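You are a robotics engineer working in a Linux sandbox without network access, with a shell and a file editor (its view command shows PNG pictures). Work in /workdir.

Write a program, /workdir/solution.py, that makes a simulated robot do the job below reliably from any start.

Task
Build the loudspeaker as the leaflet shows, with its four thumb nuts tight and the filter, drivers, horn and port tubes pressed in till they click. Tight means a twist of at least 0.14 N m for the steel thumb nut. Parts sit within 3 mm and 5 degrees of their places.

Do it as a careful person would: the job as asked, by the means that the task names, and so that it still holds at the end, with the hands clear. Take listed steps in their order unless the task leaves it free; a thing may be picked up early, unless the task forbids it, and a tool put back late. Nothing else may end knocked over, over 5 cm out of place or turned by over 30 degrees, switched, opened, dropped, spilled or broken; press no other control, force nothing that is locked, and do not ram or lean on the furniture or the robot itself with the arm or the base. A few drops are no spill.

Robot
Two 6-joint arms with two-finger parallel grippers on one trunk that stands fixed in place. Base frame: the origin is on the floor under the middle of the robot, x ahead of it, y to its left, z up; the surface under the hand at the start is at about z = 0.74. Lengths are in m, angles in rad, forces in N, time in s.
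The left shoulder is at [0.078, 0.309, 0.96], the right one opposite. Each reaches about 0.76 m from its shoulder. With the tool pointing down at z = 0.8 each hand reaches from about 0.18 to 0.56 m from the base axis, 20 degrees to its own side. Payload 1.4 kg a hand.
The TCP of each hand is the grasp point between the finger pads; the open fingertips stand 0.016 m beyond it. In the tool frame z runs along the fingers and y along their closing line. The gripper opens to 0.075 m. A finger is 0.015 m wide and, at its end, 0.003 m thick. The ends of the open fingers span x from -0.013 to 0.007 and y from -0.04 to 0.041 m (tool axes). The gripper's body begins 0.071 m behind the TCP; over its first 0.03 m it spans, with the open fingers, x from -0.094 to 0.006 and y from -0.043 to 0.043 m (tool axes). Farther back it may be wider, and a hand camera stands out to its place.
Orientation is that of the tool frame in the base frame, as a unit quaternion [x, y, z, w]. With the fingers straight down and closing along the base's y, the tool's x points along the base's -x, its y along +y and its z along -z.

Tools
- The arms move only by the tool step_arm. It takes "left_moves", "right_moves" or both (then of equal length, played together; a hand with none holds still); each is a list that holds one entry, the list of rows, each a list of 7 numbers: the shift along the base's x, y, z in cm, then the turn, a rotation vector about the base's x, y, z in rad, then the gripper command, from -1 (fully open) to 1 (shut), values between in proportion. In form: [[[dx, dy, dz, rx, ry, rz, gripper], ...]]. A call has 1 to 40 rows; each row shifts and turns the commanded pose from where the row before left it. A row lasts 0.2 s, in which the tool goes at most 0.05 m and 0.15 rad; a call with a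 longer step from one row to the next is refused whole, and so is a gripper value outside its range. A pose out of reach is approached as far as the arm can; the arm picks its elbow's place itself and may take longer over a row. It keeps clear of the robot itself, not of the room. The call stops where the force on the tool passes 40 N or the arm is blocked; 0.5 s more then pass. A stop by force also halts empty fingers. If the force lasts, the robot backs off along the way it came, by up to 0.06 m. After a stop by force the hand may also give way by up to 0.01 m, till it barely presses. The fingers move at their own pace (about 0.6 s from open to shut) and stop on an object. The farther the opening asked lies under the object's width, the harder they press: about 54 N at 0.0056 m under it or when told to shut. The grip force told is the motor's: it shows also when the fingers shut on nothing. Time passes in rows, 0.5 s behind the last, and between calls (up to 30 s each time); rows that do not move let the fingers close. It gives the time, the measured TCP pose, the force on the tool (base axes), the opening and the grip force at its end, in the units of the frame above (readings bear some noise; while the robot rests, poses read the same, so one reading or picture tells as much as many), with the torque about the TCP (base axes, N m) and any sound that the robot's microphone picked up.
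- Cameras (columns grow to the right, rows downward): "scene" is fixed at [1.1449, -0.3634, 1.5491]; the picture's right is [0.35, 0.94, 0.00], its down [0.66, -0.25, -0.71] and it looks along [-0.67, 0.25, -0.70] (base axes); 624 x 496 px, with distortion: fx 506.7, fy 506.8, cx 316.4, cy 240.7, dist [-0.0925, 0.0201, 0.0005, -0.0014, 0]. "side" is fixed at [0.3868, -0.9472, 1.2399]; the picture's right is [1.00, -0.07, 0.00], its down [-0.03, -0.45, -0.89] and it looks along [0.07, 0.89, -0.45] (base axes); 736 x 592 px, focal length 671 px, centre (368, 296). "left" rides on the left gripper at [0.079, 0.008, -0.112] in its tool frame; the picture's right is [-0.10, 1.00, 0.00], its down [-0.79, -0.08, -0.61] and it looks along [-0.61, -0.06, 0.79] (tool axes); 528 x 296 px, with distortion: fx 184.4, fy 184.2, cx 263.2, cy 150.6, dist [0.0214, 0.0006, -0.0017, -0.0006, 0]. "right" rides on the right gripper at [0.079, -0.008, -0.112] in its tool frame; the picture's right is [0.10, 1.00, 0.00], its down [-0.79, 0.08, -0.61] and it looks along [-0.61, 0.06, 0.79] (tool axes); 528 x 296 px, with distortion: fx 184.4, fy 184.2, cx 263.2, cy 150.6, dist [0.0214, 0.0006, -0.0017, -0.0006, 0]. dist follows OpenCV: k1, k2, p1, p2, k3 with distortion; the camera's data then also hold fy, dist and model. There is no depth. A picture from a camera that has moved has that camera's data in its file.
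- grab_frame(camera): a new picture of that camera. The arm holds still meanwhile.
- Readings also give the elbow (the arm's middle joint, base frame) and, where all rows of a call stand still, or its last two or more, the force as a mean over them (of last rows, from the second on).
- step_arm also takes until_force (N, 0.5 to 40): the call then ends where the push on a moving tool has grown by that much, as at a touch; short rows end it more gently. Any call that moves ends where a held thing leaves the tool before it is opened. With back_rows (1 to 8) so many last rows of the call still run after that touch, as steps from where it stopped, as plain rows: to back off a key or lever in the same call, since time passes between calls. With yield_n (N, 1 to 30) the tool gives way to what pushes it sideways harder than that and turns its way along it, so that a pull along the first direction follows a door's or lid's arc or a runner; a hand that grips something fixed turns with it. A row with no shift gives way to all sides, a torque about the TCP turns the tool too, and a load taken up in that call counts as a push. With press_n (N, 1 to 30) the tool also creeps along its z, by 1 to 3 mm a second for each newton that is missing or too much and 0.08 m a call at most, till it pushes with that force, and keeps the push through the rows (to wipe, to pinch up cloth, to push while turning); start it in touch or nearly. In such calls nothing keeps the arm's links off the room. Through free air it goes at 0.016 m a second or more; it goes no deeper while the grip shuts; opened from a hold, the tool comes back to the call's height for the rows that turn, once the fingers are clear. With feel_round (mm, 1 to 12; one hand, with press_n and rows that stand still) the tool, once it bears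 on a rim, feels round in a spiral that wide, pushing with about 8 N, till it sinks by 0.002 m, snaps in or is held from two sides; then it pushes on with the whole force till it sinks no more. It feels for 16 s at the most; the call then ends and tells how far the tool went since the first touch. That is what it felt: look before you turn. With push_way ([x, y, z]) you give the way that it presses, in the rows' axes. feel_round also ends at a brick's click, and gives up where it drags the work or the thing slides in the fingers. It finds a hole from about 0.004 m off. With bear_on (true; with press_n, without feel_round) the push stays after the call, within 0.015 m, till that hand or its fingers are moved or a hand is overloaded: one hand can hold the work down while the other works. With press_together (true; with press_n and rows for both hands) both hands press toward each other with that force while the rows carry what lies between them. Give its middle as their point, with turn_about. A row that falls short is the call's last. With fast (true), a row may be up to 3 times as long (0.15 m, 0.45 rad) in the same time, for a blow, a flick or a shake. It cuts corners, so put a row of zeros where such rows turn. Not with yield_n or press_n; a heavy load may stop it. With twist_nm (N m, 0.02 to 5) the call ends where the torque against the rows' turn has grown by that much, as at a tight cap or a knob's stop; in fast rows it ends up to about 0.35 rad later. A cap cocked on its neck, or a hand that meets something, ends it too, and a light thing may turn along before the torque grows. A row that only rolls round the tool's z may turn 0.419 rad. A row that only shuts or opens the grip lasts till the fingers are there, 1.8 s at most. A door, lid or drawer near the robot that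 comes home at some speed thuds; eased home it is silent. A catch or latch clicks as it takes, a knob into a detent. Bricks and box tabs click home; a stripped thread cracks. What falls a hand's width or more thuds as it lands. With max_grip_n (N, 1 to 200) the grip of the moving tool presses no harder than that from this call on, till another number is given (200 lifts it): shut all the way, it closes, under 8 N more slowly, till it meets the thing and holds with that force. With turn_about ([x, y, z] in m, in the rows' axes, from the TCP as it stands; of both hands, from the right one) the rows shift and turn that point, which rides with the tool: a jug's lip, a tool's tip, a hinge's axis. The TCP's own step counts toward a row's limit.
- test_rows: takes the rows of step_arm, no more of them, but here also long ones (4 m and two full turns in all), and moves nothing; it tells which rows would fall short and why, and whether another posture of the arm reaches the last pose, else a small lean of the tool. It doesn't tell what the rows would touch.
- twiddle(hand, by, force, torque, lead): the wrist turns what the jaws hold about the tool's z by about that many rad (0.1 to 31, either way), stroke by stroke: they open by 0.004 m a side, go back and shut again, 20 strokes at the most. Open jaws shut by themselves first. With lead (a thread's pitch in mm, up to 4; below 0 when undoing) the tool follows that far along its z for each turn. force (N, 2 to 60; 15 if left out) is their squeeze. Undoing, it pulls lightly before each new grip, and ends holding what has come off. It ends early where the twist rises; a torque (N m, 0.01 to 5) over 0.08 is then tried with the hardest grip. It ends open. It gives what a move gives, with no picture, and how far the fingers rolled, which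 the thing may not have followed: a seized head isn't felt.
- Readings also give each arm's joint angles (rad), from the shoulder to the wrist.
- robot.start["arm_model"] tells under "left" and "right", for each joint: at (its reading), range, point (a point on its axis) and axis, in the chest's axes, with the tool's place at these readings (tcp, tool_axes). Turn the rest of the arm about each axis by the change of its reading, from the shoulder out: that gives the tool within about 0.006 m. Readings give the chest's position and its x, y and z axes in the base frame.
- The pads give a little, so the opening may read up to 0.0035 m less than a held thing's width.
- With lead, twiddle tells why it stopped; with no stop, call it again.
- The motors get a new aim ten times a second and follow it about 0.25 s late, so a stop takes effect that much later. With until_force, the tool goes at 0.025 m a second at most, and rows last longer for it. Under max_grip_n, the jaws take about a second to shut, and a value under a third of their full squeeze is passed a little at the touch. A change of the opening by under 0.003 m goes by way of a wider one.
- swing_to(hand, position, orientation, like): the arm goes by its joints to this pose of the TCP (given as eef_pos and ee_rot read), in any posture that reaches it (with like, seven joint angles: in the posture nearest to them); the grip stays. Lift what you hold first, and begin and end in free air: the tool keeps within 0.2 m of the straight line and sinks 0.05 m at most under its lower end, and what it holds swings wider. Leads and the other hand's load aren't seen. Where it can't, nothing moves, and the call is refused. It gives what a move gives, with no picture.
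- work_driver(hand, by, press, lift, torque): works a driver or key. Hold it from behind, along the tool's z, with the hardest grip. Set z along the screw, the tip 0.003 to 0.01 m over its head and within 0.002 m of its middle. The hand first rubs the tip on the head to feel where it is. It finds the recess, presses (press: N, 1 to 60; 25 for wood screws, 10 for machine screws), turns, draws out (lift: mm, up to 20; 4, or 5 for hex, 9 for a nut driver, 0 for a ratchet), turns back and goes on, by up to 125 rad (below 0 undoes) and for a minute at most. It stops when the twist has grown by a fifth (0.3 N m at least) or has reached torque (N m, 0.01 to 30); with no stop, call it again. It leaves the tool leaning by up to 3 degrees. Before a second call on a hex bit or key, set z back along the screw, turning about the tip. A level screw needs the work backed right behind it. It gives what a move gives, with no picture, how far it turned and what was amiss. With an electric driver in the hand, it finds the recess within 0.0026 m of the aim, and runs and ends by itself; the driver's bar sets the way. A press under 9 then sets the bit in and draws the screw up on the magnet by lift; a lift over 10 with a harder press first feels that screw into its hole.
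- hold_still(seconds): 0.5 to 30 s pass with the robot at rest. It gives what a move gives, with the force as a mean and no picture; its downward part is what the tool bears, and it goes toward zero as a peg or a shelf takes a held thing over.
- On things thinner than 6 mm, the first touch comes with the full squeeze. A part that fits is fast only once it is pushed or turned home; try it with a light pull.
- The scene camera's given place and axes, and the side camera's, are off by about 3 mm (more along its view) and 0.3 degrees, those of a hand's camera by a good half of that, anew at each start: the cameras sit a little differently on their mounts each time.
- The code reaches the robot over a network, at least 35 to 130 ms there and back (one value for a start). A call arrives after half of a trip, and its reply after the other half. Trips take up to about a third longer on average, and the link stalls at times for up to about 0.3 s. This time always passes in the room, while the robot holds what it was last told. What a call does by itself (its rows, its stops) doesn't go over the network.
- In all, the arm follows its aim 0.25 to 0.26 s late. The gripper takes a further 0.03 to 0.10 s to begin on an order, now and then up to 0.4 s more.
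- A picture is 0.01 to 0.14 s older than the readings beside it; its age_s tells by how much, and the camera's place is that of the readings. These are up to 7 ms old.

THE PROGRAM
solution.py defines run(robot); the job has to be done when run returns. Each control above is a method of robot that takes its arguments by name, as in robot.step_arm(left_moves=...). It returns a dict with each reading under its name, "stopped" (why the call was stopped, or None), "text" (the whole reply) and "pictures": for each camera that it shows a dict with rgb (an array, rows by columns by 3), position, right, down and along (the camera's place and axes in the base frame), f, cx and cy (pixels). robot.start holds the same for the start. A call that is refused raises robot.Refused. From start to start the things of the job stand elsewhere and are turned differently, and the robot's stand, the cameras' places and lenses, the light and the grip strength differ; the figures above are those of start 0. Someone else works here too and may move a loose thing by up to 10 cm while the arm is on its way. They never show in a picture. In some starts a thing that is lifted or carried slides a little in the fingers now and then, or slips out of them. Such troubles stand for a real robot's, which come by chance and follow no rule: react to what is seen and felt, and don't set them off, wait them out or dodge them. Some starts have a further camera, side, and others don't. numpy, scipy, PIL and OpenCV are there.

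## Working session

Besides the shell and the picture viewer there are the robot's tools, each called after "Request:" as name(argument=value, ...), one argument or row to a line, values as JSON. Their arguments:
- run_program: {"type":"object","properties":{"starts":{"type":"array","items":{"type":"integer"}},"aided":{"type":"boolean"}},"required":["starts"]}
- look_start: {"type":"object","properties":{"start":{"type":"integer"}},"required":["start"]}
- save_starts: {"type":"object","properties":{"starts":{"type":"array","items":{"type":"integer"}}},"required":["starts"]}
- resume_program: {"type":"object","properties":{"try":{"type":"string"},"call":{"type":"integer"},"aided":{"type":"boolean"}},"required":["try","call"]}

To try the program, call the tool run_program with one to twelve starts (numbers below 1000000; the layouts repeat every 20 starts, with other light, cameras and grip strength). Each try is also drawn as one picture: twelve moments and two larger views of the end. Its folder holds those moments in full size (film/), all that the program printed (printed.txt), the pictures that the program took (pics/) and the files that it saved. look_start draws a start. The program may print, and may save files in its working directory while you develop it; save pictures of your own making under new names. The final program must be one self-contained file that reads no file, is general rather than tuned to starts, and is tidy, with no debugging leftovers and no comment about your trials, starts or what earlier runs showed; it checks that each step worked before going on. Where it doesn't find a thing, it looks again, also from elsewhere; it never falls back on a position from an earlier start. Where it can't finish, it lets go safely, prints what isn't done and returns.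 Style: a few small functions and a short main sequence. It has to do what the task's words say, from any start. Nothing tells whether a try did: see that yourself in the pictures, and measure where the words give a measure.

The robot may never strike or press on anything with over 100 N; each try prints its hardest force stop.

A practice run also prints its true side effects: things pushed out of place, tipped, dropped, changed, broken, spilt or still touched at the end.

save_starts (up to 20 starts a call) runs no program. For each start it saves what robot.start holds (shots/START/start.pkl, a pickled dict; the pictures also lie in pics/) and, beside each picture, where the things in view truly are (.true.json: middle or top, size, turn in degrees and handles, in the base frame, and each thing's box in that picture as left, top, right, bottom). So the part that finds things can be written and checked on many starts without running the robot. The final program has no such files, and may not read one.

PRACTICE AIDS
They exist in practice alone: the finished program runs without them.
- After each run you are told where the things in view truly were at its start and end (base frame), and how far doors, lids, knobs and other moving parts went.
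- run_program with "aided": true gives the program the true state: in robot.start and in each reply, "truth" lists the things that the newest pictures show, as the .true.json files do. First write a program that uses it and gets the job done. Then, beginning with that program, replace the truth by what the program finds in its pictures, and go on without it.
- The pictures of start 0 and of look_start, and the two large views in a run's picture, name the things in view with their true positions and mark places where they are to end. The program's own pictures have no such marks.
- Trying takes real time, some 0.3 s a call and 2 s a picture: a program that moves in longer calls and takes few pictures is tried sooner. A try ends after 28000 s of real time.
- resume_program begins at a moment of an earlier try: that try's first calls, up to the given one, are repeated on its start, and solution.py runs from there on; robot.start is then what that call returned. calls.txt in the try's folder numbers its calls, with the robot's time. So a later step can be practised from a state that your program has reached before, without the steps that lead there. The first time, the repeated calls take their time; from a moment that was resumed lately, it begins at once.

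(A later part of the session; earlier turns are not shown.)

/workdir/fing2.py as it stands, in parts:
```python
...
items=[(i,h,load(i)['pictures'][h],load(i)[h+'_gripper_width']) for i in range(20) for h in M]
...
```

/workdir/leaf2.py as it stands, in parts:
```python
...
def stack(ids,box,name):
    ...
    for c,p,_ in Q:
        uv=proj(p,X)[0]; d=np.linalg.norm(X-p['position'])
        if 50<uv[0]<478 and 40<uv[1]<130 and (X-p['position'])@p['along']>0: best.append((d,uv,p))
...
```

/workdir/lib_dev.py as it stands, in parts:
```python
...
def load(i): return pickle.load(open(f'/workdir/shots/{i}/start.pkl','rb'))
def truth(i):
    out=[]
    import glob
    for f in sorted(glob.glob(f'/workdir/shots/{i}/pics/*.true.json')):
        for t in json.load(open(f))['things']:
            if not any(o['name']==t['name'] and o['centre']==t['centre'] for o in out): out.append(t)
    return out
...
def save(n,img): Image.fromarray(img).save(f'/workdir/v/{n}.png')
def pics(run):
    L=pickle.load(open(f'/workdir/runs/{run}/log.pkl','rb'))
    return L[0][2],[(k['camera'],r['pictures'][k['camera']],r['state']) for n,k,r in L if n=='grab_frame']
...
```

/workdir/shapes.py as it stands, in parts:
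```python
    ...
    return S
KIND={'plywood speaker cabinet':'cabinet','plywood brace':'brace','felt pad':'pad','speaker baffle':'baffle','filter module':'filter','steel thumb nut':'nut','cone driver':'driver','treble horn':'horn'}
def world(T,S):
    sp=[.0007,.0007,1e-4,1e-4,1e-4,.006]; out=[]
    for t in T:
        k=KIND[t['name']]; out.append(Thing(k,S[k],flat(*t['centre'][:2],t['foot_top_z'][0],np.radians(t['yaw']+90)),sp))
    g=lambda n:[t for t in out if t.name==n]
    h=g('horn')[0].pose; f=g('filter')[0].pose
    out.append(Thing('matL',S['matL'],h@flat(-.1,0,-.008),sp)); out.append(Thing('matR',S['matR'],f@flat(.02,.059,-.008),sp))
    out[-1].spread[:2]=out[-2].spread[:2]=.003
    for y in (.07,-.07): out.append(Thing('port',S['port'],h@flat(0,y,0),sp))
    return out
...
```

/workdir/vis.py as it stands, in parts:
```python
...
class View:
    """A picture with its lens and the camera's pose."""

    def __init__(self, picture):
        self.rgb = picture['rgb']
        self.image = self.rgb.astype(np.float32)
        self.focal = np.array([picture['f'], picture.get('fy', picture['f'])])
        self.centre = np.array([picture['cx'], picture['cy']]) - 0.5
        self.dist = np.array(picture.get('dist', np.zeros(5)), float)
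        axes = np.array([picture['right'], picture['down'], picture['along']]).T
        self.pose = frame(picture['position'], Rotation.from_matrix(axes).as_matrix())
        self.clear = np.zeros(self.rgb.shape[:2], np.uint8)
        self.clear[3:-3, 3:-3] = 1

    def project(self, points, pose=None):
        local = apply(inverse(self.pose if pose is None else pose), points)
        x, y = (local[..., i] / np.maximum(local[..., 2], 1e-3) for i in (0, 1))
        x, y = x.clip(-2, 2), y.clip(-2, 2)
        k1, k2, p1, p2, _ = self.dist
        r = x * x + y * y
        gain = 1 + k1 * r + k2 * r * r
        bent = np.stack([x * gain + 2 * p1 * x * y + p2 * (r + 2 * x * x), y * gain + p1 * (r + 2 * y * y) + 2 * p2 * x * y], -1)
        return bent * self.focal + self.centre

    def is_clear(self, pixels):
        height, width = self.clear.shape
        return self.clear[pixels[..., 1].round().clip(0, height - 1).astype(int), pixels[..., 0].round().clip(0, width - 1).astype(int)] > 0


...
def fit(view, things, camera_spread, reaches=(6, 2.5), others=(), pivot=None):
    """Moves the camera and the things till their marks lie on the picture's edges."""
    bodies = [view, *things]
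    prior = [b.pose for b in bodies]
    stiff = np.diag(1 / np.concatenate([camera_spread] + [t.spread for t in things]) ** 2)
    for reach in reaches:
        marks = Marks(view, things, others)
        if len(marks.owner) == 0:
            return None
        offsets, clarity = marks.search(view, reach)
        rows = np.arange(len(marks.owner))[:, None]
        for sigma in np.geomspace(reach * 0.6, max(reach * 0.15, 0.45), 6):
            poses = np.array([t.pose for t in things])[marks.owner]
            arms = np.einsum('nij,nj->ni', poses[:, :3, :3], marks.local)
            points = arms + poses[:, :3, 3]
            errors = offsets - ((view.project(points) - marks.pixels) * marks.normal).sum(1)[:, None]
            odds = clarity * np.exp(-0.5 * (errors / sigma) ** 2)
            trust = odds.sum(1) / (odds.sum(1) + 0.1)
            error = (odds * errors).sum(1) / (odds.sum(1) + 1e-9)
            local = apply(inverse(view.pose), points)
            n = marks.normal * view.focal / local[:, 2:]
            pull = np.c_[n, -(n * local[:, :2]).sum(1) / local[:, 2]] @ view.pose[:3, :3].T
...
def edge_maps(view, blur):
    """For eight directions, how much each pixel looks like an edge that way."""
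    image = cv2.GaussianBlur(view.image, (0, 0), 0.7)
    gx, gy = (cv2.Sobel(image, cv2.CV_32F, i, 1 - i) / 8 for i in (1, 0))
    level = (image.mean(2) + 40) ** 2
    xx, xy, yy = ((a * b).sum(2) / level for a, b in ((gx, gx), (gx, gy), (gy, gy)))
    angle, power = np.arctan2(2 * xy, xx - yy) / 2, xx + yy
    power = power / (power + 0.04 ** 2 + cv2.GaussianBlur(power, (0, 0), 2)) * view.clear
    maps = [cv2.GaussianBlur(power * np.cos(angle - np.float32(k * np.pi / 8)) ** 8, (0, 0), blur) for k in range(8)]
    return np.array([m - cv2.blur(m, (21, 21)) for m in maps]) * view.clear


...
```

```bash
mkdir -p /workdir/src /workdir/old; cd /workdir; mv t1.py ba.py ba2.py ortho.py leaf.py leaf2.py fing.py fing2.py o1 o2 old/; cat > src/a_geometry.py <<'E'
"""Builds the loudspeaker of the leaflet.

The hand cameras match the edges of known shapes. Each picture refines both the places of the parts
and a model of the arm's own errors. Parts are set in by sight and touch, and each step is checked.
"""
import cv2
import numpy as np
from scipy.linalg import block_diag
from scipy.spatial.transform import Rotation

MM, DEG = 0.001, np.pi / 180
CORNERS = [(1, 1), (-1, 1), (-1, -1), (1, -1)]


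class Trouble(Exception):
    """A step did not work."""


# ---------------------------------------------------------------- poses (4 x 4) and twists (shift, turn)

def turn(vector):
    return cv2.Rodrigues(np.array(vector, float))[0]


def frame(position=(0, 0, 0), rotation=np.eye(3)):
    pose = np.eye(4)
    pose[:3, :3], pose[:3, 3] = rotation, position
    return pose


def flat(x, y, z, yaw=0.0):
    return frame((x, y, z), turn((0, 0, yaw)))


def inverse(pose):
    return frame(-pose[:3, :3].T @ pose[:3, 3], pose[:3, :3].T)


def apply(pose, points):
    return np.asarray(points) @ pose[:3, :3].T + pose[:3, 3]


def nudged(pose, twist):
    return frame(pose[:3, 3] + twist[:3], turn(twist[3:]) @ pose[:3, :3])


def raised(pose, height):
    return frame((0, 0, height)) @ pose


def twist_to(pose, goal):
    return np.r_[goal[:3, 3] - pose[:3, 3], Rotation.from_matrix(goal[:3, :3] @ pose[:3, :3].T).as_rotvec()]


def yaw_of(pose):
    return np.arctan2(pose[1, 0], pose[0, 0])


def size(vector):
    return float(np.linalg.norm(vector))


def spread(across, up, tilt, yaw):
    """Standard deviations of a twist, from mm and degrees."""
    return np.array([across * MM, across * MM, up * MM, tilt * DEG, tilt * DEG, yaw * DEG])
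E
cat > src/b_shapes.py <<'E'
# ---------------------------------------------------------------- shapes

EDGE, DARK_LINE = 0, 1


class Shape:
    """Edges to look for and solids that hide them; given in mm from the middle of the foot, kept in m."""

    def __init__(self, step=3.0):
        self.step, self.marks = step, np.zeros((0, 8))
        self.boxes, self.drums, self.limbs, self.fitted = [], [], [], []

    def add(self, points, tangents, kind, weight):
        n = len(points)
        self.marks = np.vstack([self.marks, np.c_[points * MM, tangents * self.step * MM, [kind] * n, [weight] * n]])

    def line(self, a, b, kind=EDGE, weight=1.0):
        a, b = np.array(a, float), np.array(b, float)
        n = max(int(size(b - a) / self.step + 0.37) - 1, 1)
        self.add(a + np.outer(np.arange(1, n + 1) / (n + 1), b - a), np.tile((b - a) / size(b - a), (n, 1)), kind, weight)

    def path(self, corners, **how):
        for a, b in zip(corners, corners[1:]):
            self.line(a, b, **how)

    def rect(self, x, y, z, at=(0, 0), **how):
        self.path([(at[0] + i * x, at[1] + j * y, z) for i, j in CORNERS + CORNERS[:1]], **how)

    def uprights(self, x, y, z0, z1, **how):
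        for i, j in CORNERS:
            self.line((i * x, j * y, z0), (i * x, j * y, z1), **how)

    def ring(self, centre, radius, n, axes=(0, 1), weight=1.0):
        angle = np.arange(n)[:, None] * 2 * np.pi / n
        u, v = np.eye(3)[list(axes)]
        self.add(centre + radius * (np.cos(angle) * u + np.sin(angle) * v), np.cos(angle) * v - np.sin(angle) * u, EDGE, weight)

    def box(self, a, b):
        self.boxes.append(((np.minimum(a, b) + 0.3) * MM, (np.maximum(a, b) - 0.3) * MM))

    def drum(self, radius, z0, z1, at=(0, 0), limbs=0, weight=1.0):
        self.drums.append(np.array([*at, radius - 0.3, z0 + 0.3, z1 - 0.3]) * MM)
        self.limbs += [[at[0] * MM, at[1] * MM, z * MM, radius * MM, weight] for z in np.linspace(z0, z1, limbs + 2)[1:-1]]

    def outline(self, eye):
        """The marks as seen from eye, with the sides of the drums and the parts fitted to this one."""
        marks = [self.marks]
        if self.limbs:
            limbs = np.array(self.limbs * 2)
            to_eye = eye[:2] - limbs[:, :2]
            half = np.arccos(np.minimum(limbs[:, 3] / np.linalg.norm(to_eye, axis=1), 1))
            angle = np.arctan2(to_eye[:, 1], to_eye[:, 0]) + half * np.repeat([1, -1], len(self.limbs))
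            xy = limbs[:, :2] + limbs[:, 3:4] * np.c_[np.cos(angle), np.sin(angle)]
            marks.append(np.c_[xy, limbs[:, 2], [[0, 0, self.step * MM, EDGE]] * len(xy), limbs[:, 4]])
        for shape, pose in self.fitted:
            own = shape.outline(apply(inverse(pose), eye))
            marks.append(np.c_[apply(pose, own[:, :3]), own[:, 3:6] @ pose[:3, :3].T, own[:, 6:]])
        return np.vstack(marks)

    def hides(self, pose, eye, points):
        eye, points = apply(inverse(pose), eye), apply(inverse(pose), points)
        way = points - eye + 1e-12
        hidden = np.zeros(len(points), bool)
        for low, high in self.boxes:
            a, b = (low - eye) / way, (high - eye) / way
            hidden |= np.minimum(a, b).max(1).clip(0) < np.minimum(np.maximum(a, b).min(1), 1)
        for x, y, radius, z0, z1 in self.drums:
            off, level = eye[:2] - (x, y), (way[:, :2] ** 2).sum(1)
            middle = -(way[:, :2] @ off) / level
            half = np.sqrt(np.maximum(middle ** 2 - (off @ off - radius ** 2) / level, 0))
            a, b = (z0 - eye[2]) / way[:, 2], (z1 - eye[2]) / way[:, 2]
            hidden |= np.maximum(middle - half, np.minimum(a, b)).clip(0) < np.minimum(middle + half, np.maximum(a, b)).clip(None, 1)
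        for shape, place in self.fitted:
            hidden |= shape.hides(place, eye, points)
        return hidden


def cabinet_shape():
    s, top = Shape(4), 77.5
    s.rect(65, 200, top)
    s.rect(65, 200, 0, weight=0.3)
    s.uprights(65, 200, 0, top, weight=0.5)
    s.path([(-65, -65, 36.2), (-65, 65, 36.2), (-65, 65, 52.7), (-65, -65, 52.7), (-65, -65, 36.2)])
    s.rect(52.4, 187.4, 12.2, weight=0.3)
    s.rect(31.5, 19.85, 14.1, kind=DARK_LINE, weight=2)
    s.box((-65, -200, 0), (65, 200, 12.2))
    for k in (1, -1):
        s.line((k * 52.4, -171.8, top), (k * 52.4, 171.8, top))
        s.line((-36.7, k * 187.4, top), (36.7, k * 187.4, top))
        s.box((k * 52.4, -200, 0), (k * 65, 200, top))
        s.box((-65, k * 187.4, 0), (65, k * 200, top))
    for i, j in CORNERS:
        post = [(i * 52.4, j * 171.8), (i * 36.7, j * 171.8), (i * 36.7, j * 187.4)]
        s.path([(*xy, top) for xy in post])
        for xy in post:
            s.line((*xy, 12.2), (*xy, top), weight=0.5)
        s.box((*post[0], 0), (*post[2], top))
        s.drum(2.55, top, 95, (i * 46.2, j * 181), limbs=4, weight=0.5)
        for y in (24.2, 29.1, 34.8, 39.7):
            s.line((i * 46, j * y, 12.2), (i * 46, j * y, 58), weight=0.3)
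    return s


def baffle_shape():
    s = Shape(4)
    s.rect(65, 200, 9)
    s.rect(65, 200, 0)
    s.box((-65, -200, 0), (65, 200, 9))
    s.rect(20.2, 20.2, 9, at=(16, 0))
    for i, j in CORNERS:
        s.ring((i * 46, j * 181, 9), 3.3, 8)
    for j in (1, -1):
        s.ring((16, j * 63, 9), 22.7, 32)
        s.ring((16, j * 125, 9), 22.7, 32)
        s.ring((-36, j * 94, 9), 12.1, 20)
    return s


def tray_shape(x, y):
    s = Shape(5)
    s.rect(x, y, 8)
    return s


def block_shape(x, y, z, foot=1.0):
    s = Shape()
    s.rect(x, y, z)
    s.rect(x, y, 0, weight=foot)
    s.uprights(x, y, 0, z, weight=foot)
    s.box((-x, -y, 0), (x, y, z))
    return s


def brace_shape():
    s = block_shape(3, 52.5, 63.4)
    for i, j in CORNERS:
        s.ring((3 * i, 25 * j, 31.3), 11, 20, axes=(1, 2))
    return s


def nut_shape():
    s = Shape()
    s.ring((0, 0, 12.55), 10.75, 24)
    s.ring((0, 0, 12.55), 2.7, 8)
    s.ring((0, 0, 0), 10.75, 24, weight=0.5)
    s.drum(10.75, 0, 12.55, limbs=3)
    return s


def driver_shape():
    s = Shape()
    s.ring((0, 0, 44.25), 26.95, 48)
    s.ring((0, 0, 44.25), 22.1, 48)
    s.ring((0, 0, 35.85), 26.95, 48)
    s.ring((0, 0, 0), 18.3, 32, weight=0.5)
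    s.drum(26.95, 35.85, 44.25, limbs=2)
    s.drum(18.3, 0, 15, limbs=4)
    s.drum(19, 15, 35.85)
    return s


def horn_shape():
    s = Shape()
    s.rect(25, 25, 44)
    s.rect(25, 25, 35.6)
    s.uprights(25, 25, 35.6, 44)
    s.box((-25, -25, 35.6), (25, 25, 44))
    s.drum(15, 0, 35.6)
    return s


def port_shape():
    s = Shape()
    s.ring((0, 0, 43.25), 16.1, 32)
    s.ring((0, 0, 43.25), 11.5, 24, weight=0.3)
    s.ring((0, 0, 35.4), 16.1, 32)
    s.ring((0, 0, 0), 11.55, 24)
    s.drum(16.1, 35.4, 43.25, limbs=2)
    s.drum(11.55, 0, 35.4, limbs=10)
    return s


SHAPES = {'cabinet': cabinet_shape(), 'baffle': baffle_shape(), 'filter': block_shape(29.8, 17.9, 25.1),
          'brace': brace_shape(), 'pad': block_shape(25.4, 50.2, 15.7, foot=0.3), 'nut': nut_shape(),
          'driver': driver_shape(), 'horn': horn_shape(), 'port': port_shape(),
          'right tray': tray_shape(145.5, 92.6), 'left tray': tray_shape(136, 90.8)}

# The two fingers as their camera sees them: x, y outward from the pad, z in the tool's frame, in mm.
FINGERS = {-1: [(-45.4, 2.3, -30.1), (-7.5, 0.3, 13.2), (4, 1.2, 17.3), (7, 2.4, 11.8), (8, 6.6, -15.6), (7.2, 22.7, -51.9), (5.1, 24.3, -68.6)],
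           1: [(-44.6, 1.4, -30.8), (-7.1, -0.2, 13.9), (3.4, 0.8, 17.2), (6.6, 1.5, 12.8), (7.7, 5.5, -15), (7.9, 22.7, -56.3), (4.7, 25.7, -61.5)]}
E
cat > src/c_vision.py <<'E'
# ---------------------------------------------------------------- matching shapes to pictures

class View:
    """A picture with its lens and the camera's pose."""

    def __init__(self, picture):
        self.image = picture['rgb'].astype(np.float32)
        self.focal = np.array([picture['f'], picture.get('fy', picture['f'])])
        self.centre = np.array([picture['cx'], picture['cy']]) - 0.4
        self.dist = np.array(picture.get('dist', np.zeros(5)), float)
        axes = np.array([picture['right'], picture['down'], picture['along']]).T
        self.pose = frame(picture['position'], Rotation.from_matrix(axes).as_matrix())
        self.clear = np.zeros(self.image.shape[:2], np.uint8)
        self.clear[3:-3, 3:-3] = 1

    def project(self, points, pose=None):
        local = apply(inverse(self.pose if pose is None else pose), points)
        x, y = ((local[..., i] / np.maximum(local[..., 2], 1e-3)).clip(-2, 2) for i in (0, 1))
        k1, k2, p1, p2, _ = self.dist
        r = x * x + y * y
        gain = 1 + k1 * r + k2 * r * r
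        bent = [x * gain + 2 * p1 * x * y + p2 * (r + 2 * x * x), y * gain + p1 * (r + 2 * y * y) + 2 * p2 * x * y]
        return np.where(local[..., 2:] > 0.01, np.stack(bent, -1) * self.focal + self.centre, -9)

    def index(self, pixels):
        height, width = self.clear.shape
        return (pixels[..., 1] + 0.5).clip(0, height - 1).astype(int), (pixels[..., 0] + 0.5).clip(0, width - 1).astype(int)

    def is_clear(self, pixels):
        return self.clear[self.index(pixels)] > 0

    def cover(self, pixels):
        corners = pixels.round().astype(np.int32)
        cv2.fillPoly(self.clear, [corners], 0)
        cv2.polylines(self.clear, [corners], True, 0, 4)

    def sample(self, pixels):
        return cv2.remap(self.image, pixels.astype(np.float32), None, cv2.INTER_CUBIC, borderMode=cv2.BORDER_REPLICATE)


class Thing:
    def __init__(self, name, pose, shape=None):
        self.name, self.pose, self.shape = name, pose, shape or SHAPES[name]

    def shift(self, twist):
        self.pose = nudged(self.pose, twist)


class Marks:
    """The marks of some things that a view can see; the others only hide."""

    def __init__(self, view, things, others=()):
        eye = view.pose[:3, 3]
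        marks = [t.shape.outline(apply(inverse(t.pose), eye)) for t in things]
        owner = np.repeat(np.arange(len(things)), [len(m) for m in marks])
        points = np.vstack([apply(t.pose, m[:, :3]) for t, m in zip(things, marks)])
        tangents = np.vstack([m[:, 3:6] @ t.pose[:3, :3].T for t, m in zip(things, marks)])
        pixels = view.project(points)
        seen = np.flatnonzero(view.is_clear(pixels))
        for thing in [*things, *others]:
            seen = seen[~thing.shape.hides(thing.pose, eye, points[seen])]
        marks = np.vstack(marks)[seen]
        self.owner, self.local, self.kind = owner[seen], marks[:, :3], marks[:, 6]
        self.points, self.pixels = points[seen], pixels[seen]
        along = view.project(self.points + tangents[seen]) - self.pixels
        length = np.linalg.norm(along, axis=1) + 1e-9
        self.along = along / length[:, None]
        self.normal = self.along[:, ::-1] * (1, -1)
        self.weight = marks[:, 7] * np.minimum(length / 3, 1)
        self.trust = np.zeros(len(seen))

    def search(self, view, reach):
        """The three strongest edges across each mark: their offsets in pixels and how clear they are."""
        steps = np.arange(-reach - 2.5, reach + 2.51, 0.5)
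        across = self.pixels[:, None] + steps[:, None] * self.normal[:, None]
        colour = sum(view.sample(across + k * self.along[:, None]) for k in (-1, 0, 1)) / 3
        grey = colour.mean(2)
        edge = np.linalg.norm(colour[:, 5:-3] - colour[:, 3:-5], axis=2)
        line = (np.minimum(grey[:, 8:], grey[:, :-8]) * 0.2 + (grey[:, 8:] + grey[:, :-8]) * 0.4 - grey[:, 4:-4]).clip(0)
        strength = np.where(self.kind[:, None] == EDGE, edge, line) / (grey[:, 4:-4] + 40)
        left, mid, right = strength[:, :-2], strength[:, 1:-1], strength[:, 2:]
        peak = mid * ((mid > left) & (mid >= right) & view.is_clear(across[:, 5:-5]))
        offset = steps[5:-5] + (0.25 * (right - left) / np.maximum(2 * mid - left - right, 1e-6)).clip(-1, 1)
        best = np.argsort(-peak, axis=1)[:, :3]
        peak = np.take_along_axis(peak, best, 1)
        return np.take_along_axis(offset, best, 1), peak ** 2 / (peak ** 2 + 0.08 ** 2) * (peak / (peak[:, :1] + 1e-6)) ** 0.5

    def match(self, owner=None):
        """The share of the marks that lie on an edge, and how many there are."""
        weight = self.weight if owner is None else self.weight * (self.owner == owner)
        return float(weight @ self.trust / (weight.sum() + 1e-9)), float(weight.sum())


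def fit(view, things, doubt, reaches=(6, 2.5), others=(), prior=None):
    """Moves the camera and the things till their marks lie on the picture's edges.

    doubt is the covariance of their twists about the prior poses. The marks come back with the new one."""
    bodies = [view, *things]
    prior, stiff = prior or [b.pose for b in bodies], np.linalg.inv(doubt)
    for reach in reaches:
        marks = Marks(view, things, others)
        marks.doubt = doubt
        if not len(marks.owner):
            break
        offsets, clarity = marks.search(view, reach)
        rows = np.arange(len(marks.owner))[:, None]
        for sigma in np.geomspace(reach * 0.6, max(reach * 0.15, 0.45), 6):
            poses = np.array([t.pose for t in things])[marks.owner]
            arms = np.einsum('nij,nj->ni', poses[:, :3, :3], marks.local)
            points = arms + poses[:, :3, 3]
            errors = offsets - ((view.project(points) - marks.pixels) * marks.normal).sum(1)[:, None]
            odds = clarity * np.exp(-0.5 * (errors / sigma) ** 2)
            marks.trust = odds.sum(1) / (odds.sum(1) + 0.1)
            error = (odds * errors).sum(1) / (odds.sum(1) + 1e-9)
            local = apply(inverse(view.pose), points)
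            n = marks.normal * view.focal / local[:, 2:]
            pull = np.c_[n, -(n * local[:, :2]).sum(1) / local[:, 2]] @ view.pose[:3, :3].T
            slope = np.zeros((len(points), len(stiff)))
            slope[:, :6] = -np.c_[pull, np.cross(points - view.pose[:3, 3], pull)]
            slope[rows, 6 + 6 * marks.owner[:, None] + np.arange(6)] = np.c_[pull, np.cross(arms, pull)]
            weight = marks.trust * marks.weight / (sigma + 0.4) ** 2
            info = slope.T * weight @ slope + stiff
            home = np.concatenate([twist_to(b.pose, p) for b, p in zip(bodies, prior)])
            step = np.linalg.solve(info, slope.T @ (weight * error) + stiff @ home)
            for body, twist in zip(bodies, step.reshape(-1, 6)):
                body.pose = nudged(body.pose, twist)
        marks.doubt = np.linalg.inv(info)
    marks.moved = np.concatenate([twist_to(p, b.pose) for b, p in zip(bodies, prior)])
    return marks


def edge_maps(view, blur):
    """For eight directions, how much each pixel looks like an edge that way."""
    image = cv2.GaussianBlur(view.image, (0, 0), 0.7)
    gx, gy = (cv2.Sobel(image, cv2.CV_32F, i, 1 - i) / 8 for i in (1, 0))
    level = (image.mean(2) + 40) ** 2
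    xx, xy, yy = ((a * b).sum(2) / level for a, b in ((gx, gx), (gx, gy), (gy, gy)))
    angle, power = np.arctan2(2 * xy, xx - yy) / 2, xx + yy
    power = power / (power + 0.04 ** 2 + cv2.GaussianBlur(power, (0, 0), 2)) * view.clear
    maps = [cv2.GaussianBlur(power * np.cos(angle - np.float32(k * np.pi / 8)) ** 8, (0, 0), blur) for k in range(8)]
    return np.array([m - cv2.blur(m, (21, 21)) for m in maps]) * view.clear


def edge_score(view, maps, pixels, normals, weights):
    way = (np.arctan2(normals[..., 1], normals[..., 0]) * 8 / np.pi).round().astype(int) % 8
    return (maps[(way, *view.index(pixels))] * weights).sum(-1)


def best_aim(view, things, span, pivot):
    """The camera's pose, turned about the pivot by up to span, at which the things' edges match best."""
    marks = Marks(view, things)
    pick = slice(None, None, len(marks.owner) // 300 + 1)

    def turned(w):
        return frame(pivot) @ frame(rotation=turn(view.pose[:3, :3] @ w)) @ frame(-pivot) @ view.pose

    flow = np.array([view.project(marks.points[pick], turned(w * 0.01)) - marks.pixels[pick] for w in np.eye(3)]) / 0.01
    fine, coarse = np.arange(-span, span, 0.008), np.arange(-span, span, 0.016)
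    grid = np.stack(np.meshgrid(fine, fine, coarse), -1).reshape(-1, 3).astype(np.float32)
    pixels = marks.pixels[pick].astype(np.float32) + np.tensordot(grid, flow.astype(np.float32), 1)
    return turned(grid[edge_score(view, edge_maps(view, 1.5), pixels, marks.normal[pick], marks.weight[pick]).argmax()])


class Belief:
    """The joint covariance of the arms' errors and the things' poses; a Kalman filter."""

    def __init__(self):
        self.cov, self.slots = np.zeros((0, 0)), {}

    def reset(self, member, deviations):
        if member not in self.slots:
            self.slots[member] = len(self.cov) + np.arange(len(deviations))
            self.cov = block_diag(self.cov, np.diag(deviations))
        self.fade(self.slots[member], 0, deviations)

    def fade(self, slots, keep, deviations):
        self.cov[slots] *= keep
        self.cov[:, slots] *= keep
        self.cov[slots, slots] += deviations ** 2

    def loosen(self, member, deviations):
        self.fade(self.slots[member], 1, deviations)

    def link(self, arm, camera_link, things):
        """How the twists of a camera and of some things follow from the whole state."""
        link = np.zeros((6 + 6 * len(things), len(self.cov)))
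        link[:6, self.slots[arm]] = camera_link
        for i, thing in enumerate(things, 1):
            if thing in self.slots:
                link[6 * i + np.arange(6), self.slots[thing]] = 1
        return link

    def learn(self, link, doubt, marks):
        gain = np.linalg.solve(doubt, link @ self.cov).T
        self.cov = self.cov - gain @ (doubt - marks.doubt) @ gain.T
        self.cov = (self.cov + self.cov.T) / 2
        step = gain @ marks.moved
        for member, slots in self.slots.items():
            member.shift(step[slots])
E
cat > src/d_arm.py <<'E'
# ---------------------------------------------------------------- the arms

JOINTS = [0, 1, 3, 4, 5, 6]
PLAY = np.array([3, 6.5, 2, 3.5, 4, 4]) * 0.001      # half the dead band that friction gives each joint
WANDER = np.array([2, 2.5, 2.5, 4, 4, 3]) * 0.001    # backlash that changes from posture to posture
ZERO, DRIFT, SAG, MOUNT, FOOT = slice(0, 6), slice(6, 12), slice(12, 16), slice(16, 22), slice(22, 25)
OPEN = 0.075
TIP = np.array([0.0045, 0, 0.0155])                  # between the lowest corners of the pads


def grip_pose(tip, yaw, lean, roll=0.0):
    """The tool's pose with its tip there, leaning toward the direction yaw and rolled to the right of it."""
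    rotation = turn((0, 0, yaw)) @ turn((-roll, 0, 0)) @ turn((0, -lean, 0)) @ np.diag([-1.0, 1, -1])
    return frame(np.array(tip) - rotation @ TIP, rotation)


class Arm:
    """One arm, moved by true poses: its readings are corrected by the errors that its camera has shown."""

    def __init__(self, robot, side, belief):
        self.robot, self.side, self.belief = robot, side, belief
        model, chest = robot.start['arm_model'][side], np.array(robot.start['chest position'])
        self.at, self.limits = np.array(model['at'])[JOINTS], np.array(model['range'])[JOINTS]
        self.pivots, axes = np.array(model['point'])[JOINTS] + chest, np.array(model['axis'])[JOINTS]
        self.axes = axes / np.linalg.norm(axes, axis=1, keepdims=True)
        self.rest = frame(chest + model['tcp'], Rotation.from_matrix(np.array(model['tool_axes']).T).as_matrix())
        self.errors = np.zeros(25)
        self.errors[SAG] = 0.03, 0, 0.09, 0.015
        belief.reset(self, np.r_[[0.03] * 6, WANDER, [0.04] * 4, spread(2, 2, 0.25, 0.25), 0.001, 0.001, 0.003])
        self.joints, self.slack, self.opening, self.held = self.at, np.zeros(6), OPEN, None
        self.read(robot.start)
        self.aim = self.joints
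        self.mount = inverse(self.chain(self.joints)[0]) @ View(robot.start['pictures'][side]).pose

    def shift(self, step):
        self.errors += step

    def chain(self, joints):
        """The tool's pose and the joints' pivots and axes."""
        pose, pivots, axes = np.eye(4), [], []
        for pivot, axis, angle in zip(self.pivots, self.axes, joints - self.at):
            pivots.append(apply(pose, pivot))
            axes.append(pose[:3, :3] @ axis)
            rotation = turn(axis * angle)
            pose = pose @ frame(pivot - rotation @ pivot, rotation)
        return pose @ self.rest, np.array(pivots), np.array(axes)

    def jacobian(self, joints, point=(0, 0, 0)):
        pose, pivots, axes = self.chain(joints)
        return pose, np.vstack([np.cross(axes, apply(pose, point) - pivots).T, axes.T])

    def leverage(self, joints):
        """The lever that the hand's weight has on the joints that sag."""
        return -self.jacobian(joints, (-0.04, 0, -0.13))[1][2, 1:5]

    def bend(self, joints):
        return self.errors[ZERO] + self.errors[DRIFT] + np.r_[0, self.errors[SAG] * self.leverage(joints), 0]

    def pose_at(self, joints):
        return frame(self.errors[FOOT]) @ self.chain(joints + self.bend(joints))[0]

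    @property
    def pose(self):
        return self.pose_at(self.joints)

    @property
    def camera(self):
        """The camera's pose in the tool's frame."""
        return nudged(self.mount, self.errors[MOUNT])

    def solve(self, pose, seed=None):
        """The joint readings at which the tool truly has this pose, or None."""
        goal, joints = frame(-self.errors[FOOT]) @ pose, np.array([0, 0.8, 1, 1, 1.57, 0]) if seed is None else seed
        for _ in range(40):
            now, jacobian = self.jacobian(joints)
            error = twist_to(now, goal)
            if np.abs(error).max() < 2e-5:
                joints = joints - self.bend(joints)
                return joints if self.margin(joints) > 0 else None
            step = np.linalg.solve(jacobian.T @ jacobian + 1e-5 * np.eye(6), jacobian.T @ error)
            joints = joints + step * min(1, 0.4 / np.abs(step).max())
            joints[2] = max(joints[2], 0.15)
        return None

    def margin(self, joints):
        """How far the joints are from their stops, and the elbow from being straight."""
        return min((joints - self.limits[:, 0]).min() - 0.03, (self.limits[:, 1] - joints).min() - 0.03, (joints[2] - 0.3) / 3)

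    def ease(self, poses):
        """The least margin over some poses; below zero if one is out of reach."""
        least, joints = np.inf, None
        for pose in poses:
            joints = self.solve(pose, joints)
            if joints is None:
                return -1
            least = min(least, self.margin(joints))
        return least

    def bearing(self, point):
        way = np.asarray(point)[:2] - self.pivots[0, :2]
        return np.arctan2(way[1], way[0])

    def read(self, reply):
        def reading(name):
            return np.array(reply[f'{self.side}_{name}'])

        joints = reading('joint angles')[JOINTS]
        pose, jacobian = self.jacobian(joints)
        told = frame(reading('eef_pos'), Rotation.from_quat(reading('ee_rot')).as_matrix())
        weight = np.repeat([1 / 0.0004 ** 2, 1 / 0.0013 ** 2], 3)
        joints = joints + np.linalg.solve(jacobian.T * weight @ jacobian + np.eye(6) / 0.0008 ** 2, jacobian.T * weight @ twist_to(pose, told))
        keep = np.exp(-size(joints - self.joints) / 0.5 - 0.03)
        self.errors[DRIFT] *= keep
        self.belief.fade(self.belief.slots[self][DRIFT], keep, WANDER * np.sqrt(1 - keep ** 2))
        self.joints, self.width, self.force, self.moment = joints, float(reading('gripper_width')), reading('contact_force'), reading('moment')

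    def rows(self, path):
        """Rows for step_arm that lead through these joint angles, allowing for the joints' friction."""
        rows, pose = [], self.chain(self.aim + self.slack)[0]
        for joints in path:
            self.slack, self.aim = (self.slack + 4 * (joints - self.aim)).clip(-PLAY, PLAY), joints
            goal = self.chain(joints + self.slack)[0]
            twist, pose = twist_to(pose, goal), goal
            n = int(max(size(twist[:3]) / 0.049, size(twist[3:]) / 0.148)) + 1
            rows += [[*(twist[:3] * 100 / n), *(twist[3:] / n), 1 - 2 * self.opening / OPEN]] * n
        return [[float(value) for value in row] for row in rows]

    def play(self, path, free=True, **options):
        """Runs through joint angles. In free air, what the arm falls short by is made up for from then on."""
        rows = self.rows(path)
        for start in range(0, len(rows), 40):
            reply = self.robot.step_arm(**{f'{self.side}_moves': [rows[start:start + 40]]}, **options)
            self.read(reply)
            if reply['stopped'] or 'press_n' in options:
                self.aim, self.slack = self.joints, np.zeros(6)
                return reply
        if free:
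            self.aim = self.aim + 0.7 * (self.joints - self.aim)
        return reply

    def line(self, goal, step=0.035, start=None):
        """Joint angles along the straight way to a pose."""
        joints = self.aim if start is None else start
        begin, path = self.pose_at(joints), []
        twist = twist_to(begin, goal)
        n = int(max(size(twist[:3]) / step, size(twist[3:]) / (3.5 * step))) + 1
        for i in range(1, n + 1):
            joints = self.solve(nudged(begin, twist * i / n), joints)
            if joints is None:
                raise Trouble(f'the {self.side} arm cannot reach there')
            path.append(joints)
        return path

    def move(self, goal, step=0.035, **options):
        path = self.line(goal, step)
        return self.play(path + path[-1:], **options)

    def swing(self, goal, step=0.035):
        """Goes to a pose by the joints."""
        joints = self.solve(goal)
        if joints is None:
            raise Trouble(f'the {self.side} arm cannot reach there')
        twist = twist_to(self.pose, goal)
        n = int(max(size(twist[:3]) / step, size(twist[3:]) / (3.5 * step))) + 1
        return self.play([*np.linspace(self.aim, joints, n + 1)[1:], joints])

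    def settle(self, goal, tolerance=0.001, tries=4):
        for _ in range(tries):
            if size(twist_to(self.pose, goal)[:3]) < tolerance:
                break
            self.play(self.line(goal))

    def grip(self, opening, rows=1, **options):
        self.opening = opening
        return self.play([self.aim] * rows, free=False, **options)

    def finger_outlines(self):
        mirror = 1 if self.side == 'right' else -1
        return [np.array([(x, mirror * k * (y + self.width / 2 / MM), z) for x, y, z in points]) for k, points in FINGERS.items()]

    def snap(self):
        """A picture from the hand's camera, with the hand itself masked."""
        view = View(self.robot.grab_frame(camera=self.side)['pictures'][self.side])
        view.pose = self.pose @ self.camera
        for outline in self.finger_outlines():
            inner = outline[0] * (0, 1, 0)
            view.cover(view.project(np.vstack([outline, inner + (7, 0, -70), inner + (-70, 0, -60)]) * MM, self.camera))
            view.cover(view.project(np.vstack([outline[2:], inner + (7, 0, -70), outline[1] * (0, 1, 1) + (7, 0, 0)]) * MM, self.camera))
        view.clear[203:, 100:430] = 0
        return view

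    def camera_link(self):
        """How the camera's twist follows from the arm's errors."""
        pose, jacobian = self.jacobian(self.joints + self.bend(self.joints), self.camera[:3, 3])
        return np.c_[jacobian, jacobian, jacobian[:, 1:5] * self.leverage(self.joints), np.kron(np.eye(2), pose[:3, :3]), np.eye(6, 3)]

    def find_fingers(self, view):
        """Learns from the fingers' edges how the camera sits on the hand."""
        shape, kept = Shape(2), (view.pose, view.clear)
        for outline in self.finger_outlines():
            shape.path(list(outline))
        view.pose, view.clear = self.camera, np.ones_like(view.clear)
        link = self.belief.link(self, np.eye(25)[MOUNT], [None])
        doubt = link @ self.belief.cov @ link.T + np.diag(np.r_[spread(0.1, 0.1, 0.01, 0.01), spread(0.6, 0.6, 0.15, 0.15)] ** 2)
        marks = fit(view, [Thing('fingers', np.eye(4), shape)], doubt, (7, 4, 2.5))
        if marks.match()[0] > 0.5:
            self.belief.learn(link, doubt, marks)
        view.pose, view.clear = self.pose @ self.camera, kept[1]
E
cat > src/e_bench.py <<'E'
# ---------------------------------------------------------------- what lies on the bench

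class Bench:
    """The two arms and the things that stand about."""

    def __init__(self, robot):
        self.belief, self.things = Belief(), []
        self.left, self.right = (Arm(robot, side, self.belief) for side in ('left', 'right'))

    def put(self, thing, deviations):
        if thing not in self.things:
            self.things.append(thing)
        self.belief.reset(thing, deviations)
        return thing

    def named(self, name):
        return [thing for thing in self.things if thing.name == name]

    def look(self, arm, view=None):
        """Takes a picture and corrects the arm's errors and the things' poses by it."""
        view = view or arm.snap()
        held = [Thing(arm.held.name, arm.pose @ arm.hold)] if arm.held else []
        things = [t for t, seen in zip(self.things, np.bincount(Marks(view, self.things).owner, minlength=len(self.things))) if seen > 3]
        others = held + [t for t in self.things if t not in things]
        view.match = {}
        if not things:
            return view
        link, prior = self.belief.link(arm, arm.camera_link(), things), [view.pose] + [t.pose for t in things]
        noise = np.r_[spread(0.3, 0.3, 0.06, 0.06), np.tile(spread(0.25, 0.25, 0.08, 0.08), len(things))]
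        doubt = link @ self.belief.cov @ link.T + np.diag(noise ** 2)
        copies = [Thing(t.name, t.pose, t.shape) for t in things]
        unsure = np.sqrt(np.diag(doubt)[3:6].max())
        if unsure > 0.012:
            view.pose = best_aim(view, things, min(3 * unsure, 0.12), apply(arm.pose, (0, 0, -0.2)))
        marks = fit(view, copies, doubt, (7, 4, 2.5) if unsure > 0.008 else (5, 2.5), others, prior)
        view.match, view.marks = {t: marks.match(i) for i, t in enumerate(things)}, marks
        if marks.match()[0] > 0.4:
            self.belief.learn(link, doubt, marks)
        return view

    def look_at_held(self, arm, view, slide=1.5, swivel=2.0):
        """Finds how the part sits in the fingers. Between the pads it can only slide and swivel."""
        view_pose, view.pose = view.pose, arm.camera
        part = Thing(arm.held.name, arm.hold)
        loose = np.array([slide * MM, 0.7 * MM, slide * MM, 0.7 * DEG, swivel * DEG, 0.7 * DEG])
        marks = fit(view, [part], np.diag(np.r_[spread(0.01, 0.01, 0.001, 0.001), loose] ** 2), (6, 4, 2.5))
        view.pose, view.held_marks = view_pose, marks
        if marks.match()[0] > 0.4:
            arm.hold = part.pose
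        return marks.match()[0]
E
cat > dev.py <<'E'
"""development harness: loads src/*.py into one namespace, logs calls, checkpoints"""
import glob,os,pickle,sys,time,json,traceback
os.environ.setdefault('OMP_NUM_THREADS','1'); os.environ.setdefault('OPENBLAS_NUM_THREADS','1')
for _f in sorted(glob.glob('/workdir/src/*.py')): exec(compile(open(_f).read(),_f,'exec'))
cv2.setNumThreads(1)
np.set_printoptions(precision=1,suppress=True,linewidth=200)
from PIL import Image
KIND={'plywood speaker cabinet':'cabinet','plywood brace':'brace','felt pad':'pad','speaker baffle':'baffle','filter module':'filter','steel thumb nut':'nut','cone driver':'driver','treble horn':'horn'}
LOG=[None]
def log(*a):
    if LOG[0] is None: LOG[0]=open('log.txt','a')
    print(*a,file=LOG[0],flush=True)
class Spy:
    def __init__(s,robot,n=0):
        s.r=robot; s.start=robot.start; s.Refused=robot.Refused; s.n=n; s.truth=robot.start.get('truth'); s.f=open('calls.pkl','wb'); s.last=robot.start
        pickle.dump(('start',{},robot.start),s.f)
    def __getstate__(s): return {}
    def __getattr__(s,name):
        if name.startswith('_'): raise AttributeError(name)
        def call(**k):
            try: r=getattr(s.r,name)(**k)
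            except s.Refused as e: log('REFUSED',name,e); raise
            s.n+=1; pickle.dump((name,k,dict(r)),s.f); s.f.flush()
            if r.get('truth'): s.truth=r['truth']
            if 'clock' in r:
                s.last=r
                extra=[l for l in r['text'].split('\n') if l.split(':')[0] not in r or not any(l.startswith(p) for p in ('left','right','clock','chest'))]
                extra=[l for l in extra if l.strip() and not l.startswith('truth')]
                opt={a:b for a,b in k.items() if 'moves' not in a}
                if extra or r['stopped']: log(f'  #{s.n} t={r["clock"]} {name} {opt} stopped={r["stopped"]} |',' | '.join(extra)[:600])
            return r
        return call
def truth_things(T):
    out=[Thing(KIND[t['name']],flat(*t['centre'][:2],t['foot_top_z'][0],(t['yaw']+90)*DEG)) for t in T if t['name'] in KIND]
    g=lambda n:[t for t in out if t.name==n]
    h=g('horn')[0].pose; f=g('filter')[0].pose
    out+=[Thing('left tray',h@flat(-.1,0,-.008)),Thing('right tray',f@flat(.02,.059,-.008))]+[Thing('port',h@flat(0,y,0)) for y in (.07,-.07)]
    return out
def from_truth(b,T):
    for t in truth_things(T): b.put(t,spread(2 if 'tray' in t.name else .6,.2,.05,.5))
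def overlay(view,k=3):
    im=cv2.resize(view.image.clip(0,255).astype(np.uint8),None,fx=k,fy=k,interpolation=cv2.INTER_CUBIC)
    for name,good in (('marks',(0,255,0)),('held_marks',(0,255,255))):
        m=getattr(view,name,None)
        if m is None: continue
        for p,t in zip(m.pixels,m.trust): cv2.circle(im,tuple(int(v) for v in ((p+.5)*k-.5)*16),14,good if t>.5 else (255,0,0),-1,cv2.LINE_AA,4)
    return im[::-1,::-1]
def show(spy,view,name=''):
    os.makedirs('ov',exist_ok=True); Image.fromarray(overlay(view,2)).save(f'ov/{spy.n:04d}{name}.jpg',quality=90)
def checkpoint(spy,state,name):
    pickle.dump((spy.n,state),open(f'ck_{name}.pkl','wb')); log(f'== checkpoint {name} at call {spy.n} t={spy.last.get("clock")}')
def restore(robot,path):
    n,b=pickle.load(open(path,'rb')); spy=Spy(robot,n); b.left.robot=b.right.robot=spy; return spy,b
def mm(t): t=np.asarray(t); return np.r_[t[:3]*1000,t[3:]/DEG]
def calls(run):
    f=open(f'/workdir/runs/{run}/calls.pkl','rb'); out=[]
    while True:
        try: out.append(pickle.load(f))
        except EOFError: return out
E
cat > t.py <<'E'
from dev import *
from lib_dev import pics,truth
class Fake:
    def grab_frame(s,camera): return {'pictures':{camera:s.p}}
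for run in ('003_start0','003_start4'):
    s,P=pics(run); r=Fake(); r.start=s; b=Bench(r); from_truth(b,truth(int(run.split('start')[1])))
    for i,(c,p,st) in enumerate(P):
        if c not in ('left','right'): continue
        a=getattr(b,c); a.read(st); r.p=p; t=time.time(); v=a.snap()
        if i<3 or c=='left': a.find_fingers(v)
        b.look(a,v)
        if v.match: print(i,c,'%.2f %.0f'%v.marks.match(),mm(v.marks.moved[:6]),'resid',mm(twist_to(v.pose,a.pose@a.camera))[:3],'%.2fs'%(time.time()-t))
    for a in (b.right,b.left): print(a.errors*1000)
E
export OMP_NUM_THREADS=1 OPENBLAS_NUM_THREADS=1; python t.py
```

```text
0 right 0.78 107 [ 2.   4.6  5.7  1.6 -0.6 -1.5] resid [0.  0.  0.1] 0.24s
3 right 0.81 812 [-3.2  1.2  0.2 -0.5 -0.4 -0.2] resid [ 0. -0.  0.] 0.10s
4 right 0.81 719 [-0.9 -0.5  0.1  0.2  0.1  0.1] resid [ 0.1  0.1 -0. ] 0.05s
5 right 0.80 916 [ 0.1  0.4  0.6  0.   0.1 -0.1] resid [-0.1 -0.  -0.1] 0.06s
6 right 0.82 719 [-0.7 -0.8 -0.8 -0.1 -0.  -0.1] resid [0.1 0.1 0.1] 0.05s
7 right 0.82 1523 [ 0.3  0.4 -0.5  0.1  0.  -0. ] resid [-0. -0.  0.] 0.13s
8 right 0.81 1327 [-0.1  0.5 -0.2 -0.1  0.   0.1] resid [-0.  -0.1  0. ] 0.10s
9 right 0.82 805 [-0.5  0.6  0.5  0.  -0.1  0.1] resid [ 0.1 -0.1 -0. ] 0.05s
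10 right 0.81 855 [-0.3 -0.8 -0.4  0.4 -0.1 -0. ] resid [0.  0.1 0. ] 0.05s
11 right 0.81 782 [-0.5 -0.7  0.4  0.  -0.  -0.2] resid [ 0.1  0.1 -0. ] 0.05s
12 right 0.82 378 [ 0.1 -0.   0.7 -0.   0.  -0.1] resid [-0.1  0.  -0.1] 0.03s
13 right 0.81 593 [-0.1  0.9 -0.1  0.4 -0.1  0.1] resid [ 0. -0.  0.] 0.04s
14 right 0.80 861 [-0.7 -0.9 -0.8  0.1  0.1 -0.1] resid [0.1 0.1 0. ] 0.06s
15 right 0.81 1259 [ 0.1 -0.1  0.1  0.3 -0.1 -0. ] resid [ 0.   0.1 -0. ] 0.09s
16 left 0.86 855 [-3.9 -1.1  1.3  0.4 -3.6 -0.1] resid [-0.   0.  -0.1] 0.36s
17 left 0.85 530 [-0.9 -1.1 -1.4  0.1  0.1 -0.3] resid [0.1 0.1 0.1] 0.06s
18 left 0.83 275 [-0.5 -0.2 -1.   0.2  0.  -0.1] resid [0.1 0.  0.1] 0.05s
19 left 0.87 741 [ 1.8  0.3  0.5 -0.  -0.3  0.2] resid [-0.1 -0.  -0. ] 0.09s
20 left 0.86 909 [-0.5 -1.6 -1.8  0.2 -0.   0. ] resid [0.  0.1 0.1] 0.10s
21 left 0.84 651 [ 0.1 -2.3 -0.8  0.2 -0.1 -0.2] resid [-0.1  0.3  0. ] 0.08s
22 left 0.86 57 [ 0.2 -0.2  0.4 -0.  -0.1 -0.1] resid [-0.  0. -0.] 0.04s
24 left 0.85 721 [-1.7  0.2 -1.9  0.2  0.2  0.2] resid [ 0.2 -0.   0.1] 0.08s
25 left 0.85 1297 [-0.1 -2.2 -1.2  0.1  0.1  0.1] resid [-0.1  0.3  0. ] 0.14s
26 left 0.84 1062 [-0.2  0.3  2.6 -0.2 -0.2 -0. ] resid [-0.  -0.  -0.2] 0.11s
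[  3.4 -10.4   9.5 -11.8  17.1  38.   -0.9  -0.3  -0.1  -0.3  -4.    0.   20.6 -22.7  91.3  18.9  -0.9  -1.6  -0.4  -0.4   0.6   0.7  -1.4   0.4  -0.4]
[  9.3 -47.8  29.2 -53.6  16.6  -3.3  -0.   -2.1  -2.4   3.1  -2.8   0.3  46.5  11.5  75.3  16.1  -1.    0.6  -0.3  -4.    0.1  -2.7  -4.6  -0.1  -2.7]
0 right 0.31 184 [-16.6  25.1   5.4   2.4   1.4   5.4] resid [ 16.6 -25.1  -5.4] 0.24s
3 right 0.74 809 [-4.3  9.   4.7  0.9 -1.9 -2.9] resid [ 0.1  0.1 -0. ] 0.30s
4 right 0.75 743 [-0.3 -0.7 -0.1  0.2  0.  -0.1] resid [0.  0.1 0. ] 0.04s
5 right 0.77 913 [-0.3  0.2  0.5  0.1  0.   0.1] resid [ 0. -0. -0.] 0.05s
6 right 0.80 730 [-0.4 -1.2 -0.2  0.1 -0.1 -0.1] resid [0.1 0.1 0. ] 0.05s
7 right 0.75 1482 [ 0.6  0.1  0.2  0.1  0.  -0.1] resid [-0.1 -0.  -0. ] 0.14s
8 right 0.75 1302 [ 0.3 -0.5 -0.3 -0.1  0.1 -0.1] resid [-0.1  0.   0. ] 0.12s
9 right 0.78 822 [ 0.4  0.3  0.6  0.1 -0.2  0.3] resid [ 0. -0. -0.] 0.06s
10 right 0.77 828 [ 0.3 -1.3 -0.9  0.5 -0.3  0. ] resid [0.  0.2 0.1] 0.07s
11 right 0.78 708 [-0.5 -1.2 -0.3  0.1 -0.  -0.3] resid [0.  0.2 0. ] 0.05s
12 right 0.78 394 [-0.  -0.   0.7  0.1  0.1 -0.2] resid [-0.1  0.  -0.1] 0.03s
13 right 0.76 597 [-1.   0.2 -0.8  0.4  0.1  0.2] resid [0.1 0.  0.1] 0.05s
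14 right 0.75 885 [-1.2 -1.1 -2.4  0.3  0.1 -0. ] resid [0.1 0.1 0.1] 0.08s
15 right 0.78 1220 [ 0.5 -1.1  0.8  0.2 -0.1 -0.2] resid [-0.1  0.2 -0.1] 0.12s
16 left 0.83 928 [ 2.9  4.7  5.   0.3  1.1 -1.9] resid [ 0. -0. -0.] 0.41s
17 left 0.82 597 [ 0.3 -1.9  1.3  0.  -0.2 -0.3] resid [-0.   0.1 -0. ] 0.09s
18 left 0.80 291 [ 0.7 -0.2  0.5  0.  -0.1 -0.1] resid [-0.1  0.  -0. ] 0.06s
19 left 0.85 792 [-0.9  0.2 -1.7  0.1  0.1  0. ] resid [ 0.1 -0.   0.1] 0.11s
20 left 0.82 1007 [ 2.   2.6  0.2  0.3 -0.   0.2] resid [-0.2 -0.1 -0.1] 0.14s
21 left 0.82 709 [ 0.8  1.  -0.9  0.4  0.1 -0.2] resid [-0.2 -0.   0. ] 0.11s
22 left 0.78 124 [-0.4 -0.7  0.4 -0.   0.  -0.2] resid [ 0.  0. -0.] 0.05s
23 left 0.91 3 [-0.1  0.  -0.1  0.   0.  -0. ] resid [ 0. -0.  0.] 0.04s
24 left 0.84 713 [-0.2  2.1  0.7  0.2  0.1  0.3] resid [-0.  -0.1 -0. ] 0.10s
25 left 0.83 1194 [ 0.8  2.3 -1.   0.4 -0.   0.1] resid [-0.1 -0.2  0.1] 0.16s
26 left 0.83 1136 [-1.1 -1.7 -0.2 -0.2 -0.1 -0.1] resid [0.1 0.2 0. ] 0.15s
[  5.  -22.8  18.  -27.5  17.2  48.6  -3.   -0.3  -1.4   0.2  -3.1  -0.2  29.5 -18.6 100.   16.    0.5   0.1  -0.3   1.1  -0.5   2.   -3.1  -0.5  -1. ]
[ -5.9   6.6  -9.9  31.9  -7.4 -40.9   1.8  -0.6   1.    0.1  -2.3   1.3  23.8 -37.6  90.6  16.4  -0.1  -3.3   0.1   2.1   2.3   4.4   3.   -1.8  -0.7]
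```

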